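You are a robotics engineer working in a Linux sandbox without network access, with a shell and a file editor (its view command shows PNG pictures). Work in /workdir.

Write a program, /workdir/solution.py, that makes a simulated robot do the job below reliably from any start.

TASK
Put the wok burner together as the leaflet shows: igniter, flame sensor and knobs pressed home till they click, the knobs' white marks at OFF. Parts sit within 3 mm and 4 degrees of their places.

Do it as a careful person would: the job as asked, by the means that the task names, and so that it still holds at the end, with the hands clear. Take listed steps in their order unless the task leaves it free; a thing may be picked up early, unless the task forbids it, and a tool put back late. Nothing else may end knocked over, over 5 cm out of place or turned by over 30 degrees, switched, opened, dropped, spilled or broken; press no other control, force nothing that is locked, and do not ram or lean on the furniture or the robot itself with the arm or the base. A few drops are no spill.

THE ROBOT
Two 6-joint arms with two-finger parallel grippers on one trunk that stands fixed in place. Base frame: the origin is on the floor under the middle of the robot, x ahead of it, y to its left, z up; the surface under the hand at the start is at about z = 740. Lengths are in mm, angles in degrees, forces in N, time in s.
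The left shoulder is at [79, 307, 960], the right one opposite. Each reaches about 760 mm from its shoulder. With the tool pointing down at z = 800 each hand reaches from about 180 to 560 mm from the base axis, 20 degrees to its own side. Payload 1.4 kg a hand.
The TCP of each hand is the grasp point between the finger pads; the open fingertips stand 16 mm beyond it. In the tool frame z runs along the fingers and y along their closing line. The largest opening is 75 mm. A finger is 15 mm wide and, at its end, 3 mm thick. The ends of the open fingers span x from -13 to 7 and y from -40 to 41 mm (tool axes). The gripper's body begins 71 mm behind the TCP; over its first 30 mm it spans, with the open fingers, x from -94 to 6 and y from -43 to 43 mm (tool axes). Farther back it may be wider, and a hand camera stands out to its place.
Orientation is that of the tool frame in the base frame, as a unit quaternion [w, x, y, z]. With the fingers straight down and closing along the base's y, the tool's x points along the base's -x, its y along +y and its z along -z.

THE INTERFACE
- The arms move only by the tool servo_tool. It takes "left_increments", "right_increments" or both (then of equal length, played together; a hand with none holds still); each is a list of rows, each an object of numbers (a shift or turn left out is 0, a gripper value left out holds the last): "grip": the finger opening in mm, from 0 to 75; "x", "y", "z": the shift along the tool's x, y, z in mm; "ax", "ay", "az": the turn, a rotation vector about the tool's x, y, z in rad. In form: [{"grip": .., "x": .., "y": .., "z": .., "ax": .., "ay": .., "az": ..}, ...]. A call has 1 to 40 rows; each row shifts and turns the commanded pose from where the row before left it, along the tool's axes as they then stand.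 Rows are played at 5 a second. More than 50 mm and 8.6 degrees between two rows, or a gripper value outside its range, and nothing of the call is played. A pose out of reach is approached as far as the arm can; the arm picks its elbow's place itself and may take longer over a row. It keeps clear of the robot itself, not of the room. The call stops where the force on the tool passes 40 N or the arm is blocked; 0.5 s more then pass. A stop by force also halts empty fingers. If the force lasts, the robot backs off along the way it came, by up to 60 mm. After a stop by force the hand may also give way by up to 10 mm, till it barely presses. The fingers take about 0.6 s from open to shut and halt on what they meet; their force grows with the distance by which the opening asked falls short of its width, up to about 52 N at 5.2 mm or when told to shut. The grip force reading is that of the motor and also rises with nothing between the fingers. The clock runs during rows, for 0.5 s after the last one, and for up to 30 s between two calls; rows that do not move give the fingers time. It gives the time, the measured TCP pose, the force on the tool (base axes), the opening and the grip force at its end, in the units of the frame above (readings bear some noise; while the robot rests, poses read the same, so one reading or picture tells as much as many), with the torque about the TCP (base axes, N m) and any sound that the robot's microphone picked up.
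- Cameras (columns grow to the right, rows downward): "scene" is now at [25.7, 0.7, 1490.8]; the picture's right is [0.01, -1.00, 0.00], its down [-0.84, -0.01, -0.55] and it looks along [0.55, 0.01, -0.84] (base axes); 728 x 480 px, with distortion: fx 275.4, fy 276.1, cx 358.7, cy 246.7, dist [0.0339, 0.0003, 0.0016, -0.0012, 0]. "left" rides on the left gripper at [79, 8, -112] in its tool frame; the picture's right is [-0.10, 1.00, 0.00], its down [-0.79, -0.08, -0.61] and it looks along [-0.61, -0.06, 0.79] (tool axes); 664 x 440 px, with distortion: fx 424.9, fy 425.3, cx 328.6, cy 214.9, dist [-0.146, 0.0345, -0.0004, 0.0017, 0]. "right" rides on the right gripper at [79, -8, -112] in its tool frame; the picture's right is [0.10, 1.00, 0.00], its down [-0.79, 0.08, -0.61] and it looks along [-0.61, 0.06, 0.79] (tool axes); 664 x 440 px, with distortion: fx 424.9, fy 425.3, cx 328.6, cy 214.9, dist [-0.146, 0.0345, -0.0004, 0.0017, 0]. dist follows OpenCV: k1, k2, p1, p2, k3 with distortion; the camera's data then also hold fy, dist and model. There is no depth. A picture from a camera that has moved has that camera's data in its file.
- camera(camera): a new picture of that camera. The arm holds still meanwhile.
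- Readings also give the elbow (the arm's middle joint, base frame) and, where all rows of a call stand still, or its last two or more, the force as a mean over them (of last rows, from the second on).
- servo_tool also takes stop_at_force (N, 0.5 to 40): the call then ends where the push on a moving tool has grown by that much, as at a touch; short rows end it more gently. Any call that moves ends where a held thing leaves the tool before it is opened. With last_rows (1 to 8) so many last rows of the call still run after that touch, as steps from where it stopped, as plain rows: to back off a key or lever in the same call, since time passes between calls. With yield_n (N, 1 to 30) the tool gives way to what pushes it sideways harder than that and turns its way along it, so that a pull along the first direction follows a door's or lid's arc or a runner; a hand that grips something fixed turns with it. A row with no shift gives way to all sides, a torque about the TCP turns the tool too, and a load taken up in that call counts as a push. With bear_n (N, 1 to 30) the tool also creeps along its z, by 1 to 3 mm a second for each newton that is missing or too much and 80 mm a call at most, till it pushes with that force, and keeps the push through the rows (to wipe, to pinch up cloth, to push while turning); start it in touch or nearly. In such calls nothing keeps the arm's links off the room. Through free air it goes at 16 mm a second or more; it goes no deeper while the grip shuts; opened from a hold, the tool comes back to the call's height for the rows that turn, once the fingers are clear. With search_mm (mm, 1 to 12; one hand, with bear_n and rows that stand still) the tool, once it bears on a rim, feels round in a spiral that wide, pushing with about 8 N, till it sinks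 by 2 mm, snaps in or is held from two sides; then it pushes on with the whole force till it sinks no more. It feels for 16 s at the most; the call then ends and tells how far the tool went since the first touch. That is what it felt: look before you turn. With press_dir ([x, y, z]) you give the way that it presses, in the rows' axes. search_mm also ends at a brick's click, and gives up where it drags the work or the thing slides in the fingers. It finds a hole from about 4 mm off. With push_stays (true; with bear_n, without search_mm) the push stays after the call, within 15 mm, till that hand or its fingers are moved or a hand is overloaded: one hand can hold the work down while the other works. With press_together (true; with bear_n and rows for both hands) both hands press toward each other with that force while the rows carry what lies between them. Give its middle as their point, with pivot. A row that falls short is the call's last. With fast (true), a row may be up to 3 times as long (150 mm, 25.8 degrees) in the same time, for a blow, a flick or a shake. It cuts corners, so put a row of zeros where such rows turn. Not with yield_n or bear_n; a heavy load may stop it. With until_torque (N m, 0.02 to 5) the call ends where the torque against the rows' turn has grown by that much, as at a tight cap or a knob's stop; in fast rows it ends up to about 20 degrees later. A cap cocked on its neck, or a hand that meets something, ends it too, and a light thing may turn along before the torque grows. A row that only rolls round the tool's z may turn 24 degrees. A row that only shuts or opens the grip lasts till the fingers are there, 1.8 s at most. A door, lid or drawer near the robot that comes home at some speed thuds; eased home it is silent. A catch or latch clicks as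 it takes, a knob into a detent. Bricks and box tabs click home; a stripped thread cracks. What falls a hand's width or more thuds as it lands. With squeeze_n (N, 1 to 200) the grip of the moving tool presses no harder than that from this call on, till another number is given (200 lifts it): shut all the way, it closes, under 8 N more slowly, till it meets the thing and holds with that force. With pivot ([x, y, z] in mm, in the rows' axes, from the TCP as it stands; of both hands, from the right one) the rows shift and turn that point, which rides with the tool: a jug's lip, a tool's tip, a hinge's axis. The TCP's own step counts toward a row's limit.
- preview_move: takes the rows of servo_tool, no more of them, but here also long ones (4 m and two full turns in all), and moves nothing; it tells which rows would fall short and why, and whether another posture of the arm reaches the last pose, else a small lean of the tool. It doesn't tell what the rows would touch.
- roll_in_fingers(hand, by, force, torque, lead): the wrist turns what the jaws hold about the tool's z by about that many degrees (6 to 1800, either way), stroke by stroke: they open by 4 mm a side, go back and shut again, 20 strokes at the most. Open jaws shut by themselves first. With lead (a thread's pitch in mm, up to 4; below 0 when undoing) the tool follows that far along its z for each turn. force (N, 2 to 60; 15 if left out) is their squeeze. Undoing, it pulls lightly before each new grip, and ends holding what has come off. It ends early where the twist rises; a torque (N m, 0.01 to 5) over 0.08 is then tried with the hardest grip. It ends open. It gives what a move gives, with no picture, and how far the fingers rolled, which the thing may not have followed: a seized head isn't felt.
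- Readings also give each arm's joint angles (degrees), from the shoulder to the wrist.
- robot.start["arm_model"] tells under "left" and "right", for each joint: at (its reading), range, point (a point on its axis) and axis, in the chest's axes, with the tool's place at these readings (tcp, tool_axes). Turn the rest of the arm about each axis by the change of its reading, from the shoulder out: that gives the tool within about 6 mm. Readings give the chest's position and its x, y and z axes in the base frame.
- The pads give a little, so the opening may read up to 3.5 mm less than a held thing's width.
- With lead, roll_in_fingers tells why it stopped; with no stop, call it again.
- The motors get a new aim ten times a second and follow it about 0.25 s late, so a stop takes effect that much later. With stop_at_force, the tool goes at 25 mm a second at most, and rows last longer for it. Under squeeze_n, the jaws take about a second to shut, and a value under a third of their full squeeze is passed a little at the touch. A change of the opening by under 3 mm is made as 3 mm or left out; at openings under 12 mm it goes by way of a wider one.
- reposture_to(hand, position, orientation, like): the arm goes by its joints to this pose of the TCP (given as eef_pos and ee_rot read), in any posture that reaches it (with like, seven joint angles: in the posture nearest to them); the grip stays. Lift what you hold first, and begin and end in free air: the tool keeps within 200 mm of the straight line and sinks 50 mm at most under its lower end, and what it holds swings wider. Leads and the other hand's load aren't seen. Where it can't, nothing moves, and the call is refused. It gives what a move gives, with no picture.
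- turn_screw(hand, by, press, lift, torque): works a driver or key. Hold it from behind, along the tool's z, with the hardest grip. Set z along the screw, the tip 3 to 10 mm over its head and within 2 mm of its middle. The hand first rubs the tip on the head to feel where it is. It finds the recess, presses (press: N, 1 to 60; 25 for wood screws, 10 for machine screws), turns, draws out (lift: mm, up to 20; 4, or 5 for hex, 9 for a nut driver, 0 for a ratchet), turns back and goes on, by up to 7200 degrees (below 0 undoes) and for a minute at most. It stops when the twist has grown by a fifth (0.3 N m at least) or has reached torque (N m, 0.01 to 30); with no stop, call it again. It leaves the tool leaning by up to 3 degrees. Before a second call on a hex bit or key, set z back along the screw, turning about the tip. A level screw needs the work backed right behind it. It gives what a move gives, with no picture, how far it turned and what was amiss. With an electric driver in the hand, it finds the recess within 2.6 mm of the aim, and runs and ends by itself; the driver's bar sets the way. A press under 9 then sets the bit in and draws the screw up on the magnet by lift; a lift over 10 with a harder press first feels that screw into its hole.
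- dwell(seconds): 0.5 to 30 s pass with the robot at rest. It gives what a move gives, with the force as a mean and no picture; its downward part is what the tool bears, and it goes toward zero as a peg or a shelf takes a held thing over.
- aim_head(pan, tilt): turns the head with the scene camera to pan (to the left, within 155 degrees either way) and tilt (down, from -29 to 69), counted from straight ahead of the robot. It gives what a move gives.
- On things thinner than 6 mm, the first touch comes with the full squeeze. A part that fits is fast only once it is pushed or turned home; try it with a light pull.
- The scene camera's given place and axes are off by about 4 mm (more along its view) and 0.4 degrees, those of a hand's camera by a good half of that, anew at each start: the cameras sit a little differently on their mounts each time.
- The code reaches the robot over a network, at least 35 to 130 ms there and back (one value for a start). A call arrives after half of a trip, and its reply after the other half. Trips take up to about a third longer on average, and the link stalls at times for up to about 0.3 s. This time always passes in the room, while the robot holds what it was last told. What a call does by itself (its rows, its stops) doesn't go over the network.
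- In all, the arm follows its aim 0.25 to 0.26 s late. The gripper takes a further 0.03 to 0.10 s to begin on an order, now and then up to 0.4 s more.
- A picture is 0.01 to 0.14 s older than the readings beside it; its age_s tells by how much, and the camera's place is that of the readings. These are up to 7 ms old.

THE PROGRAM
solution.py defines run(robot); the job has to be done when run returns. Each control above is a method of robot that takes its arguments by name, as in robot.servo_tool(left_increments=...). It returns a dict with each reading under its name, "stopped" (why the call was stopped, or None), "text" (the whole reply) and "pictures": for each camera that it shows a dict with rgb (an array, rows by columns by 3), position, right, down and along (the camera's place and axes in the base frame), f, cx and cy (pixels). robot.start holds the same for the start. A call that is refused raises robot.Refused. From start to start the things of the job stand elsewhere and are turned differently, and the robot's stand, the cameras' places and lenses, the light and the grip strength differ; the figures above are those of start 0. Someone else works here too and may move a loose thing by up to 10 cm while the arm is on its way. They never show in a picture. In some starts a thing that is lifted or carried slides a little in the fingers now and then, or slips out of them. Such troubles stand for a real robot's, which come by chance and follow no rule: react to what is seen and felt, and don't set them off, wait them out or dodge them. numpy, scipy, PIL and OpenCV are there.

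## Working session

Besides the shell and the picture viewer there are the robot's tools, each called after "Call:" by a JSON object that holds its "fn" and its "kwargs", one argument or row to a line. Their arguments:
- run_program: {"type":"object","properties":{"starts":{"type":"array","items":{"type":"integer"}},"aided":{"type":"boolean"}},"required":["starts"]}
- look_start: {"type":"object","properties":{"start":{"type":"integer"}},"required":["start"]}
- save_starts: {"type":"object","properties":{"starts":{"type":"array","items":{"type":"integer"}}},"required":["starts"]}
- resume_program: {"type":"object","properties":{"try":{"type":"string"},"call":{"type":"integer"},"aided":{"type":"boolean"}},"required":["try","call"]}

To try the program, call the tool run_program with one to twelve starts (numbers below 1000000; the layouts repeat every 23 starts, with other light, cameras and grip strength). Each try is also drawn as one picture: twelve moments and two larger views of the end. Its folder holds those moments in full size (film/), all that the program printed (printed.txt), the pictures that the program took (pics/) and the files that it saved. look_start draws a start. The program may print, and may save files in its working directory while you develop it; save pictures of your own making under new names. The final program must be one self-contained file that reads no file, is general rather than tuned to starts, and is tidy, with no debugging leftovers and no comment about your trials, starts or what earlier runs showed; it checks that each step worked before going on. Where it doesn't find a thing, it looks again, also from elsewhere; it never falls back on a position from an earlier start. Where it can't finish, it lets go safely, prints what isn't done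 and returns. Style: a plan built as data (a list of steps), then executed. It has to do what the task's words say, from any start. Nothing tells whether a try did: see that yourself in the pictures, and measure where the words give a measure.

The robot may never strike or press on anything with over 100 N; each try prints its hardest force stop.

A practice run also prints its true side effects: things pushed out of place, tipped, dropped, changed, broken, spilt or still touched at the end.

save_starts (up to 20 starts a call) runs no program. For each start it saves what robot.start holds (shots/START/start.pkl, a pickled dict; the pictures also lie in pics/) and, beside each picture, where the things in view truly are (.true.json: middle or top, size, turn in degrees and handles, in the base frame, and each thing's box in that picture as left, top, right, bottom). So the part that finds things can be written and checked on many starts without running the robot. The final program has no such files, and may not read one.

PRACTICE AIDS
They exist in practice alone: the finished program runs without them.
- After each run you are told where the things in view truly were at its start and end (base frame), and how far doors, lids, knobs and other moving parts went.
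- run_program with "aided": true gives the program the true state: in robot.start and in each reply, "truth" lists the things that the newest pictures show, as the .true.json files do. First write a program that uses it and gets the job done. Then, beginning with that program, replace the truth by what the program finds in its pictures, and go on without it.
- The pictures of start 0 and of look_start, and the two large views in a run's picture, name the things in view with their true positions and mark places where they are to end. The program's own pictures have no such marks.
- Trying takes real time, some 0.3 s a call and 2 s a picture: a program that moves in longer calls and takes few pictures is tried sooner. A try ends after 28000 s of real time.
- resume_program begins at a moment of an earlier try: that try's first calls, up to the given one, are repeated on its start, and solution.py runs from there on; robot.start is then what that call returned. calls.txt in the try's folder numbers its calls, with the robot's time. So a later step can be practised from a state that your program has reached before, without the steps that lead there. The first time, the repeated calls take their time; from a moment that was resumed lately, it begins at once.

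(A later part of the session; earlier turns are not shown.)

Call:
{"fn": "run_program", "kwargs": {
  "starts": [70,72,75,76,77,79,80,81,82,84],
  "aided": true
}}

```text
start 70: the program ran to its end; ended at 5020 s after 1410 calls; force stops 0; side effects: none; picture: runs/027_start70/film.png
truly, at the start (base frame, mm): wok burner base middle [605.0, -4.0, 783.0], turned -93.0 degrees; burner body middle [535.0, 261.0, 762.0], turned -90.0 degrees; outer crown middle [375.0, 260.0, 752.0], turned -90.0 degrees; outer cap ring middle [454.0, 383.0, 750.0], turned -90.0 degrees; inner crown middle [564.0, 396.0, 758.0], turned -90.0 degrees; inner cap middle [339.0, 395.0, 751.0], turned -90.0 degrees; pan support middle [410.0, -248.0, 777.0], turned -90.0 degrees; pan support middle [410.0, -368.0, 777.0], turned -90.0 degrees; pan support middle [485.0, -248.0, 777.0], turned -90.0 degrees; pan support middle [485.0, -368.0, 777.0], turned -90.0 degrees; igniter pin middle [340.0, -245.0, 765.0], turned -90.0 degrees; flame sensor middle [340.0, -345.0, 765.0], turned -90.0 degrees; gas knob middle [561.0, -288.0, 759.0], turned -119.0 degrees; gas knob middle [648.0, -298.0, 755.0], turned -134.0 degrees; burner parts tray middle [445.0, -305.0, 750.0], turned -90.0 degrees; burner parts tray middle [449.0, 315.0, 745.0], turned -90.0 degrees
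truly, at the end (base frame, mm): wok burner base middle [604.0, -7.0, 783.0], turned -92.0 degrees; burner body middle [633.0, -9.0, 828.0], turned -45.0 degrees; outer crown middle [634.0, -10.0, 834.0], turned -134.0 degrees; outer cap ring middle [634.0, -10.0, 842.0], turned 178.0 degrees; inner crown middle [633.0, -9.0, 840.0], turned -120.0 degrees; inner cap middle [634.0, -8.0, 854.0], turned -135.0 degrees; pan support middle [607.0, 29.0, 849.0], turned 148.0 degrees; pan support middle [695.0, 48.0, 843.0], turned 42.0 degrees; pan support middle [485.0, -248.0, 777.0], turned -90.0 degrees; pan support middle [690.0, -69.0, 843.0], turned -47.0 degrees; igniter pin middle [637.0, 64.0, 831.0], turned -78.0 degrees; flame sensor middle [631.0, -80.0, 831.0], turned -62.0 degrees; gas knob middle [560.0, -288.0, 759.0], turned -119.0 degrees; gas knob middle [648.0, -298.0, 755.0], turned -134.0 degrees; burner parts tray middle [450.0, 315.0, 745.0], turned -90.0 degrees; burner parts tray middle [444.0, -305.0, 750.0], turned -90.0 degrees
447 Trying to fit the pan support: it does not go in.
537 Trying to fit the pan support: the fingers did not close on it squarely.
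546 Trying to fit the pan support: it is not where it was.
922 Trying to fit the pan support: no hand can take it.
1336 Trying to fit the pan support: no hand can take it.
1345 Trying to fit the pan support: no hand can take it.
1354 Trying to fit the pan support: no hand can take it.
1409 Not done: fit the pan support, fit the pan support, fit the knob, fit the knob

start 72: the program ran to its end; ended at 5387 s after 1546 calls; force stops 0; side effects: none; picture: runs/027_start72/film.png
truly, at the start (base frame, mm): wok burner base middle [631.0, 16.0, 783.0], turned -87.0 degrees; burner body middle [587.0, 258.0, 762.0], turned -93.0 degrees; outer crown middle [427.0, 267.0, 752.0], turned -93.0 degrees; outer cap ring middle [514.0, 385.0, 750.0], turned -93.0 degrees; inner crown middle [624.0, 391.0, 758.0], turned -93.0 degrees; inner cap middle [399.0, 403.0, 751.0], turned -93.0 degrees; pan support middle [457.0, -247.0, 777.0], turned -91.0 degrees; pan support middle [455.0, -367.0, 777.0], turned -91.0 degrees; pan support middle [532.0, -249.0, 777.0], turned -91.0 degrees; pan support middle [530.0, -369.0, 777.0], turned -91.0 degrees; igniter pin middle [387.0, -244.0, 765.0], turned -91.0 degrees; flame sensor middle [385.0, -344.0, 765.0], turned -91.0 degrees; gas knob middle [700.0, -230.0, 755.0], turned -134.0 degrees; burner parts tray middle [491.0, -305.0, 750.0], turned -91.0 degrees; burner parts tray middle [505.0, 317.0, 745.0], turned -93.0 degrees
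truly, at the end (base frame, mm): wok burner base middle [629.0, 19.0, 783.0], turned -87.0 degrees; burner body middle [659.0, 21.0, 828.0], turned -121.0 degrees; outer crown middle [659.0, 20.0, 834.0], turned -119.0 degrees; outer cap ring middle [659.0, 22.0, 842.0], turned -102.0 degrees; inner crown middle [658.0, 21.0, 840.0], turned -166.0 degrees; inner cap middle [657.0, 22.0, 854.0], turned -135.0 degrees; pan support middle [598.0, 76.0, 843.0], turned 138.0 degrees; pan support middle [714.0, 82.0, 843.0], turned 47.0 degrees; pan support middle [609.0, -35.0, 842.0], turned -132.0 degrees; pan support middle [720.0, -35.0, 843.0], turned -41.0 degrees; igniter pin middle [656.0, 92.0, 831.0], turned -72.0 degrees; flame sensor middle [663.0, -51.0, 831.0], turned -60.0 degrees; gas knob middle [700.0, -230.0, 755.0], turned -134.0 degrees; gas knob middle [619.0, -356.0, 759.0], turned 60.0 degrees; burner parts tray middle [491.0, -305.0, 750.0], turned -91.0 degrees; burner parts tray middle [505.0, 317.0, 745.0], turned -93.0 degrees
662 Trying to fit the pan support: it is not where it was.
1038 Trying to fit the pan support: no hand can take it.
1430 Trying to fit the pan support: no hand can take it.
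1445 Trying to fit the pan support: no hand can take it.
1483 Trying to fit the pan support: no hand can take it.
1498 Trying to fit the pan support: no hand can take it.
1545 Not done: fit the pan support, fit the knob, fit the knob

start 75: the program ran to its end; ended at 1289 s after 683 calls; force stops 0; side effects: none; picture: runs/027_start75/film.png
truly, at the start (base frame, mm): wok burner base middle [616.0, 109.0, 783.0], turned -91.0 degrees; burner body middle [573.0, 358.0, 762.0], turned -90.0 degrees; outer crown middle [413.0, 359.0, 752.0], turned -90.0 degrees; outer cap ring middle [493.0, 482.0, 750.0], turned -90.0 degrees; inner crown middle [603.0, 493.0, 758.0], turned -90.0 degrees; inner cap middle [378.0, 494.0, 751.0], turned -90.0 degrees; pan support middle [447.0, -143.0, 777.0], turned -89.0 degrees; pan support middle [449.0, -263.0, 777.0], turned -89.0 degrees; pan support middle [522.0, -143.0, 777.0], turned -89.0 degrees; pan support middle [524.0, -263.0, 777.0], turned -89.0 degrees; igniter pin middle [377.0, -141.0, 765.0], turned -89.0 degrees; flame sensor middle [378.0, -241.0, 765.0], turned -89.0 degrees; gas knob middle [708.0, -119.0, 755.0], turned 165.0 degrees; gas knob middle [604.0, -262.0, 759.0], turned 141.0 degrees; burner parts tray middle [488.0, 414.0, 745.0], turned -90.0 degrees; burner parts tray middle [483.0, -200.0, 750.0], turned -89.0 degrees
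truly, at the end (base frame, mm): wok burner base middle [612.0, 112.0, 783.0], turned -92.0 degrees; burner body middle [641.0, 110.0, 828.0], turned -135.0 degrees; outer crown middle [641.0, 111.0, 834.0], turned -120.0 degrees; outer cap ring middle [641.0, 111.0, 842.0], turned -164.0 degrees; inner crown middle [641.0, 110.0, 840.0], turned 164.0 degrees; inner cap middle [640.0, 110.0, 854.0], turned -167.0 degrees; pan support middle [702.0, 168.0, 843.0], turned 43.0 degrees; pan support middle [585.0, 172.0, 843.0], turned 133.0 degrees; pan support middle [697.0, 51.0, 843.0], turned -46.0 degrees; pan support middle [581.0, 55.0, 843.0], turned -137.0 degrees; igniter pin middle [644.0, 183.0, 831.0], turned -76.0 degrees; flame sensor middle [639.0, 39.0, 831.0], turned -60.0 degrees; gas knob middle [500.0, 61.0, 829.0], turned -91.0 degrees; gas knob middle [504.0, 171.0, 829.0], turned -95.0 degrees; burner parts tray middle [488.0, 414.0, 745.0], turned -90.0 degrees; burner parts tray middle [483.0, -200.0, 750.0], turned -90.0 degrees
569 Trying to fit the knob: it is not where it was.
682 The burner is put together.

start 76: the program ran to its end; ended at 1272 s after 699 calls; force stops 0; side effects: none; picture: runs/027_start76/film.png
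truly, at the start (base frame, mm): wok burner base middle [630.0, 51.0, 783.0], turned -92.0 degrees; burner body middle [576.0, 302.0, 762.0], turned -87.0 degrees; outer crown middle [416.0, 293.0, 752.0], turned -87.0 degrees; outer cap ring middle [489.0, 420.0, 750.0], turned -87.0 degrees; inner crown middle [598.0, 439.0, 758.0], turned -87.0 degrees; inner cap middle [373.0, 426.0, 751.0], turned -87.0 degrees; pan support middle [460.0, -198.0, 777.0], turned -90.0 degrees; pan support middle [460.0, -318.0, 777.0], turned -90.0 degrees; pan support middle [535.0, -198.0, 777.0], turned -90.0 degrees; pan support middle [535.0, -318.0, 777.0], turned -90.0 degrees; igniter pin middle [390.0, -195.0, 765.0], turned -90.0 degrees; flame sensor middle [390.0, -295.0, 765.0], turned -90.0 degrees; gas knob middle [689.0, -182.0, 755.0], turned 38.0 degrees; gas knob middle [630.0, -319.0, 759.0], turned 140.0 degrees; burner parts tray middle [487.0, 352.0, 745.0], turned -87.0 degrees; burner parts tray middle [495.0, -255.0, 750.0], turned -90.0 degrees
truly, at the end (base frame, mm): wok burner base middle [627.0, 53.0, 783.0], turned -93.0 degrees; burner body middle [656.0, 51.0, 828.0], turned -119.0 degrees; outer crown middle [656.0, 51.0, 834.0], turned -133.0 degrees; outer cap ring middle [655.0, 52.0, 842.0], turned -153.0 degrees; inner crown middle [656.0, 51.0, 840.0], turned -179.0 degrees; inner cap middle [655.0, 51.0, 854.0], turned -134.0 degrees; pan support middle [712.0, -10.0, 843.0], turned -48.0 degrees; pan support middle [596.0, -5.0, 843.0], turned -138.0 degrees; pan support middle [601.0, 112.0, 843.0], turned 132.0 degrees; pan support middle [718.0, 107.0, 843.0], turned 42.0 degrees; igniter pin middle [661.0, 123.0, 831.0],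 turned -63.0 degrees; flame sensor middle [654.0, -21.0, 831.0], turned -63.0 degrees; gas knob middle [515.0, 3.0, 829.0], turned -93.0 degrees; gas knob middle [520.0, 113.0, 829.0], turned -93.0 degrees; burner parts tray middle [488.0, 352.0, 745.0], turned -87.0 degrees; burner parts tray middle [495.0, -255.0, 750.0], turned -90.0 degrees
624 Trying to fit the knob: the hand is held up.
698 The burner is put together.

start 77: the program ran to its end; ended at 1096 s after 597 calls; force stops 0; side effects: none; picture: runs/027_start77/film.png
truly, at the start (base frame, mm): wok burner base middle [603.0, 110.0, 783.0], turned -93.0 degrees; burner body middle [531.0, 350.0, 762.0], turned -95.0 degrees; outer crown middle [372.0, 364.0, 752.0], turned -95.0 degrees; outer cap ring middle [463.0, 480.0, 750.0], turned -95.0 degrees; inner crown middle [573.0, 482.0, 758.0], turned -95.0 degrees; inner cap middle [349.0, 502.0, 751.0], turned -95.0 degrees; pan support middle [410.0, -148.0, 777.0], turned -90.0 degrees; pan support middle [410.0, -268.0, 777.0], turned -90.0 degrees; pan support middle [485.0, -148.0, 777.0], turned -90.0 degrees; pan support middle [485.0, -268.0, 777.0], turned -90.0 degrees; igniter pin middle [340.0, -145.0, 765.0], turned -90.0 degrees; flame sensor middle [340.0, -245.0, 765.0], turned -90.0 degrees; gas knob middle [628.0, -179.0, 755.0], turned 103.0 degrees; gas knob middle [567.0, -294.0, 759.0], turned -142.0 degrees; burner parts tray middle [451.0, 412.0, 745.0], turned -95.0 degrees; burner parts tray middle [445.0, -205.0, 750.0], turned -90.0 degrees
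truly, at the end (base frame, mm): wok burner base middle [606.0, 109.0, 783.0], turned -93.0 degrees; burner body middle [635.0, 108.0, 828.0], turned -39.0 degrees; outer crown middle [634.0, 108.0, 834.0], turned -158.0 degrees; outer cap ring middle [634.0, 107.0, 842.0], turned -156.0 degrees; inner crown middle [634.0, 109.0, 840.0], turned -145.0 degrees; inner cap middle [634.0, 109.0, 854.0], turned -174.0 degrees; pan support middle [697.0, 163.0, 843.0], turned 41.0 degrees; pan support middle [580.0, 170.0, 843.0], turned 132.0 degrees; pan support middle [690.0, 46.0, 843.0], turned -48.0 degrees; pan support middle [574.0, 53.0, 843.0], turned -138.0 degrees; igniter pin middle [640.0, 180.0, 831.0], turned -65.0 degrees; flame sensor middle [631.0, 36.0, 831.0], turned -50.0 degrees; gas knob middle [493.0, 61.0, 829.0], turned -94.0 degrees; gas knob middle [499.0, 171.0, 829.0], turned -96.0 degrees; burner parts tray middle [451.0, 412.0, 745.0], turned -95.0 degrees; burner parts tray middle [444.0, -205.0, 750.0], turned -90.0 degrees
596 The burner is put together.

start 79: the program ran to its end; ended at 1095 s after 614 calls; force stops 0; side effects: none; picture: runs/027_start79/film.png
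truly, at the start (base frame, mm): wok burner base middle [637.0, 48.0, 783.0], turned -95.0 degrees; burner body middle [592.0, 311.0, 762.0], turned -88.0 degrees; outer crown middle [433.0, 291.0, 752.0], turned 107.0 degrees; outer cap ring middle [508.0, 432.0, 750.0], turned -88.0 degrees; inner crown middle [618.0, 447.0, 758.0], turned -88.0 degrees; inner cap middle [393.0, 440.0, 751.0], turned -88.0 degrees; pan support middle [460.0, -198.0, 777.0], turned -90.0 degrees; pan support middle [460.0, -318.0, 777.0], turned -90.0 degrees; pan support middle [535.0, -198.0, 777.0], turned -90.0 degrees; pan support middle [535.0, -318.0, 777.0], turned -90.0 degrees; igniter pin middle [390.0, -195.0, 765.0], turned -90.0 degrees; flame sensor middle [390.0, -295.0, 765.0], turned -90.0 degrees; gas knob middle [610.0, -237.0, 759.0], turned 89.0 degrees; gas knob middle [599.0, -344.0, 759.0], turned 71.0 degrees; burner parts tray middle [505.0, 363.0, 745.0], turned -88.0 degrees; burner parts tray middle [495.0, -255.0, 750.0], turned -90.0 degrees
truly, at the end (base frame, mm): wok burner base middle [638.0, 51.0, 783.0], turned -95.0 degrees; burner body middle [667.0, 49.0, 828.0], turned -124.0 degrees; outer crown middle [667.0, 50.0, 834.0], turned 73.0 degrees; outer cap ring middle [666.0, 50.0, 842.0], turned -156.0 degrees; inner crown middle [667.0, 50.0, 840.0], turned 161.0 degrees; inner cap middle [666.0, 50.0, 854.0], turned -139.0 degrees; pan support middle [722.0, -14.0, 843.0], turned -49.0 degrees; pan support middle [605.0, -5.0, 843.0], turned -140.0 degrees; pan support middle [614.0, 112.0, 843.0], turned 130.0 degrees; pan support middle [731.0, 103.0, 843.0], turned 40.0 degrees; igniter pin middle [674.0, 121.0, 831.0], turned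 -67.0 degrees; flame sensor middle [662.0, -23.0, 831.0], turned -44.0 degrees; gas knob middle [524.0, 5.0, 829.0], turned -96.0 degrees; gas knob middle [533.0, 115.0, 829.0], turned -95.0 degrees; burner parts tray middle [505.0, 363.0, 745.0], turned -88.0 degrees; burner parts tray middle [495.0, -255.0, 750.0], turned -90.0 degrees
613 The burner is put together.

start 80: the program ran to its end; ended at 1383 s after 719 calls; force stops 1, the hardest at 40 N; side effects: none; picture: runs/027_start80/film.png
truly, at the start (base frame, mm): wok burner base middle [600.0, 102.0, 783.0], turned -93.0 degrees; burner body middle [544.0, 368.0, 762.0], turned -85.0 degrees; outer crown middle [384.0, 354.0, 752.0], turned -85.0 degrees; outer cap ring middle [453.0, 483.0, 750.0], turned -85.0 degrees; inner crown middle [562.0, 505.0, 758.0], turned -85.0 degrees; inner cap middle [338.0, 485.0, 751.0], turned -85.0 degrees; pan support middle [400.0, -151.0, 777.0], turned -87.0 degrees; pan support middle [406.0, -271.0, 777.0], turned -87.0 degrees; pan support middle [475.0, -147.0, 777.0], turned -87.0 degrees; pan support middle [481.0, -267.0, 777.0], turned -87.0 degrees; igniter pin middle [330.0, -152.0, 765.0], turned -87.0 degrees; flame sensor middle [335.0, -252.0, 765.0], turned -87.0 degrees; gas knob middle [571.0, -163.0, 759.0], turned -92.0 degrees; gas knob middle [642.0, -216.0, 755.0], turned 50.0 degrees; burner parts tray middle [438.0, -207.0, 750.0], turned -87.0 degrees; burner parts tray middle [454.0, 415.0, 745.0], turned -85.0 degrees
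truly, at the end (base frame, mm): wok burner base middle [596.0, 108.0, 783.0], turned -93.0 degrees; burner body middle [625.0, 107.0, 828.0], turned -122.0 degrees; outer crown middle [625.0, 108.0, 834.0], turned -122.0 degrees; outer cap ring middle [625.0, 108.0, 842.0], turned -149.0 degrees; inner crown middle [625.0, 107.0, 840.0], turned -137.0 degrees; inner cap middle [624.0, 107.0, 854.0], turned -166.0 degrees; pan support middle [687.0, 163.0, 843.0], turned 42.0 degrees; pan support middle [571.0, 168.0, 843.0], turned 132.0 degrees; pan support middle [681.0, 46.0, 843.0], turned -48.0 degrees; pan support middle [565.0, 51.0, 843.0], turned -138.0 degrees; igniter pin middle [630.0, 179.0, 831.0], turned -33.0 degrees; flame sensor middle [623.0, 35.0, 831.0], turned -49.0 degrees; gas knob middle [489.0, 169.0, 829.0], turned -93.0 degrees; gas knob middle [484.0, 59.0, 829.0], turned -92.0 degrees; burner parts tray middle [454.0, 415.0, 745.0], turned -85.0 degrees; burner parts tray middle [438.0, -207.0, 750.0], turned -87.0 degrees
563 Trying to fit the knob: it is not where it was.
660 Trying to put the base back: a move was stopped in row 8 (left hand): the force on the tool passed its limit a
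718 The burner is put together.

start 81: the program ran to its end; ended at 1046 s after 607 calls; force stops 0; side effects: none; picture: runs/027_start81/film.png
truly, at the start (base frame, mm): wok burner base middle [616.0, 9.0, 783.0], turned -88.0 degrees; burner body middle [580.0, 250.0, 762.0], turned -90.0 degrees; outer crown middle [420.0, 250.0, 752.0], turned -90.0 degrees; outer cap ring middle [500.0, 373.0, 750.0], turned -90.0 degrees; inner crown middle [610.0, 385.0, 758.0], turned -90.0 degrees; inner cap middle [385.0, 385.0, 751.0], turned -90.0 degrees; pan support middle [460.0, -248.0, 777.0], turned -90.0 degrees; pan support middle [460.0, -368.0, 777.0], turned -90.0 degrees; pan support middle [535.0, -248.0, 777.0], turned -90.0 degrees; pan support middle [535.0, -368.0, 777.0], turned -90.0 degrees; igniter pin middle [390.0, -245.0, 765.0], turned -90.0 degrees; flame sensor middle [390.0, -345.0, 765.0], turned -90.0 degrees; gas knob middle [630.0, -208.0, 759.0], turned 134.0 degrees; burner parts tray middle [495.0, -305.0, 750.0], turned -90.0 degrees; burner parts tray middle [495.0, 305.0, 745.0], turned -90.0 degrees
truly, at the end (base frame, mm): wok burner base middle [616.0, 6.0, 783.0], turned -88.0 degrees; burner body middle [645.0, 7.0, 828.0], turned -105.0 degrees; outer crown middle [645.0, 8.0, 834.0], turned -103.0 degrees; outer cap ring middle [644.0, 8.0, 842.0], turned -166.0 degrees; inner crown middle [645.0, 7.0, 840.0], turned -176.0 degrees; inner cap middle [644.0, 8.0, 854.0], turned -131.0 degrees; pan support middle [585.0, 63.0, 843.0], turned 137.0 degrees; pan support middle [706.0, -50.0, 843.0], turned -43.0 degrees; pan support middle [589.0, -53.0, 843.0], turned -133.0 degrees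; pan support middle [702.0, 68.0, 843.0], turned 46.0 degrees; igniter pin middle [643.0, 79.0, 831.0], turned -74.0 degrees; flame sensor middle [649.0, -65.0, 831.0], turned -71.0 degrees; gas knob middle [504.0, 57.0, 829.0], turned -90.0 degrees; gas knob middle [508.0, -53.0, 829.0], turned -88.0 degrees; burner parts tray middle [495.0, 305.0, 745.0], turned -90.0 degrees; burner parts tray middle [495.0, -305.0, 750.0], turned -90.0 degrees
606 The burner is put together.

start 82: the program ran to its end; ended at 914 s after 536 calls; force stops 0; side effects: none; picture: runs/027_start82/film.png
truly, at the start (base frame, mm): wok burner base middle [595.0, 7.0, 783.0], turned -89.0 degrees; burner body middle [542.0, 242.0, 762.0], turned -96.0 degrees; outer crown middle [383.0, 258.0, 752.0], turned -96.0 degrees; outer cap ring middle [474.0, 373.0, 750.0], turned -96.0 degrees; inner crown middle [585.0, 374.0, 758.0], turned -96.0 degrees; inner cap middle [361.0, 396.0, 751.0], turned -96.0 degrees; pan support middle [410.0, -248.0, 777.0], turned -90.0 degrees; pan support middle [410.0, -368.0, 777.0], turned -90.0 degrees; pan support middle [485.0, -248.0, 777.0], turned -90.0 degrees; pan support middle [485.0, -368.0, 777.0], turned -90.0 degrees; igniter pin middle [340.0, -245.0, 765.0], turned -90.0 degrees; flame sensor middle [340.0, -345.0, 765.0], turned -90.0 degrees; gas knob middle [580.0, -232.0, 759.0], turned -89.0 degrees; burner parts tray middle [445.0, -305.0, 750.0], turned -90.0 degrees; burner parts tray middle [463.0, 306.0, 745.0], turned -96.0 degrees
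truly, at the end (base frame, mm): wok burner base middle [592.0, 6.0, 783.0], turned -89.0 degrees; burner body middle [622.0, 6.0, 828.0], turned -140.0 degrees; outer crown middle [621.0, 6.0, 834.0], turned -122.0 degrees; outer cap ring middle [621.0, 5.0, 842.0], turned -119.0 degrees; inner crown middle [621.0, 7.0, 840.0], turned -169.0 degrees; inner cap middle [620.0, 7.0, 854.0], turned -127.0 degrees; pan support middle [562.0, 64.0, 843.0], turned 135.0 degrees; pan support middle [679.0, 66.0, 843.0], turned 45.0 degrees; pan support middle [565.0, -53.0, 843.0], turned -134.0 degrees; pan support middle [682.0, -51.0, 843.0], turned -43.0 degrees; igniter pin middle [621.0, 79.0, 831.0], turned -75.0 degrees; flame sensor middle [624.0, -65.0, 831.0], turned -74.0 degrees; gas knob middle [481.0, 59.0, 829.0], turned -89.0 degrees; gas knob middle [484.0, -51.0, 829.0], turned -91.0 degrees; burner parts tray middle [438.0, -305.0, 750.0], turned -85.0 degrees; burner parts tray middle [463.0, 306.0, 745.0], turned -96.0 degrees
257 Trying to fit the inner cap: it is not where it was.
535 The burner is put together.

start 84: the program ran to its end; ended at 1044 s after 574 calls; force stops 0; side effects: none; picture: runs/027_start84/film.png
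truly, at the start (base frame, mm): wok burner base middle [635.0, -2.0, 783.0], turned -94.0 degrees; burner body middle [586.0, 265.0, 762.0], turned -88.0 degrees; outer crown middle [426.0, 260.0, 752.0], turned -88.0 degrees; outer cap ring middle [502.0, 385.0, 750.0], turned -88.0 degrees; inner crown middle [612.0, 400.0, 758.0], turned -88.0 degrees; inner cap middle [387.0, 394.0, 751.0], turned -88.0 degrees; pan support middle [460.0, -248.0, 777.0], turned -90.0 degrees; pan support middle [460.0, -368.0, 777.0], turned -90.0 degrees; pan support middle [535.0, -248.0, 777.0], turned -90.0 degrees; pan support middle [535.0, -368.0, 777.0], turned -90.0 degrees; igniter pin middle [390.0, -245.0, 765.0], turned -90.0 degrees; flame sensor middle [390.0, -345.0, 765.0], turned -90.0 degrees; gas knob middle [700.0, -308.0, 755.0], turned -88.0 degrees; gas knob middle [630.0, -370.0, 759.0], turned -16.0 degrees; burner parts tray middle [495.0, -305.0, 750.0], turned -90.0 degrees; burner parts tray middle [499.0, 317.0, 745.0], turned -88.0 degrees
truly, at the end (base frame, mm): wok burner base middle [634.0, 4.0, 783.0], turned -94.0 degrees; burner body middle [663.0, 1.0, 828.0], turned -122.0 degrees; outer crown middle [662.0, 1.0, 834.0], turned -123.0 degrees; outer cap ring middle [662.0, 1.0, 842.0], turned -104.0 degrees; inner crown middle [663.0, 1.0, 840.0], turned -168.0 degrees; inner cap middle [662.0, 1.0, 854.0], turned -137.0 degrees; pan support middle [609.0, 64.0, 843.0], turned 131.0 degrees; pan support middle [718.0, -60.0, 843.0], turned -47.0 degrees; pan support middle [602.0, -53.0, 843.0], turned -139.0 degrees; pan support middle [725.0, 57.0, 843.0], turned 41.0 degrees; igniter pin middle [668.0, 74.0, 831.0], turned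 -79.0 degrees; flame sensor middle [659.0, -70.0, 831.0], turned -79.0 degrees; gas knob middle [528.0, 66.0, 829.0], turned -94.0 degrees; gas knob middle [521.0, -44.0, 829.0], turned -94.0 degrees; burner parts tray middle [499.0, 317.0, 745.0], turned -88.0 degrees; burner parts tray middle [495.0, -305.0, 750.0], turned -90.0 degrees
573 The burner is put together.
```

```bash
cd /workdir && wc -l src/*.py && ls runs | tail -15
```

```text
   85 src/a_math.py
  179 src/b_solids.py
  135 src/c_models.py
  135 src/d_picture.py
  116 src/e_belief.py
  149 src/f_arm.py
  132 src/g_motion.py
  114 src/h_fallen.py
  254 src/h_scene.py
  171 src/i_planner.py
  277 src/j_hands.py
  109 src/k_job.py
   14 src/zz_rec.py
 1870 total
025_start51
025_start55
025_start60
025_start68
026_start0
027_start70
027_start72
027_start75
027_start76
027_start77
027_start79
027_start80
027_start81
027_start82
027_start84
```

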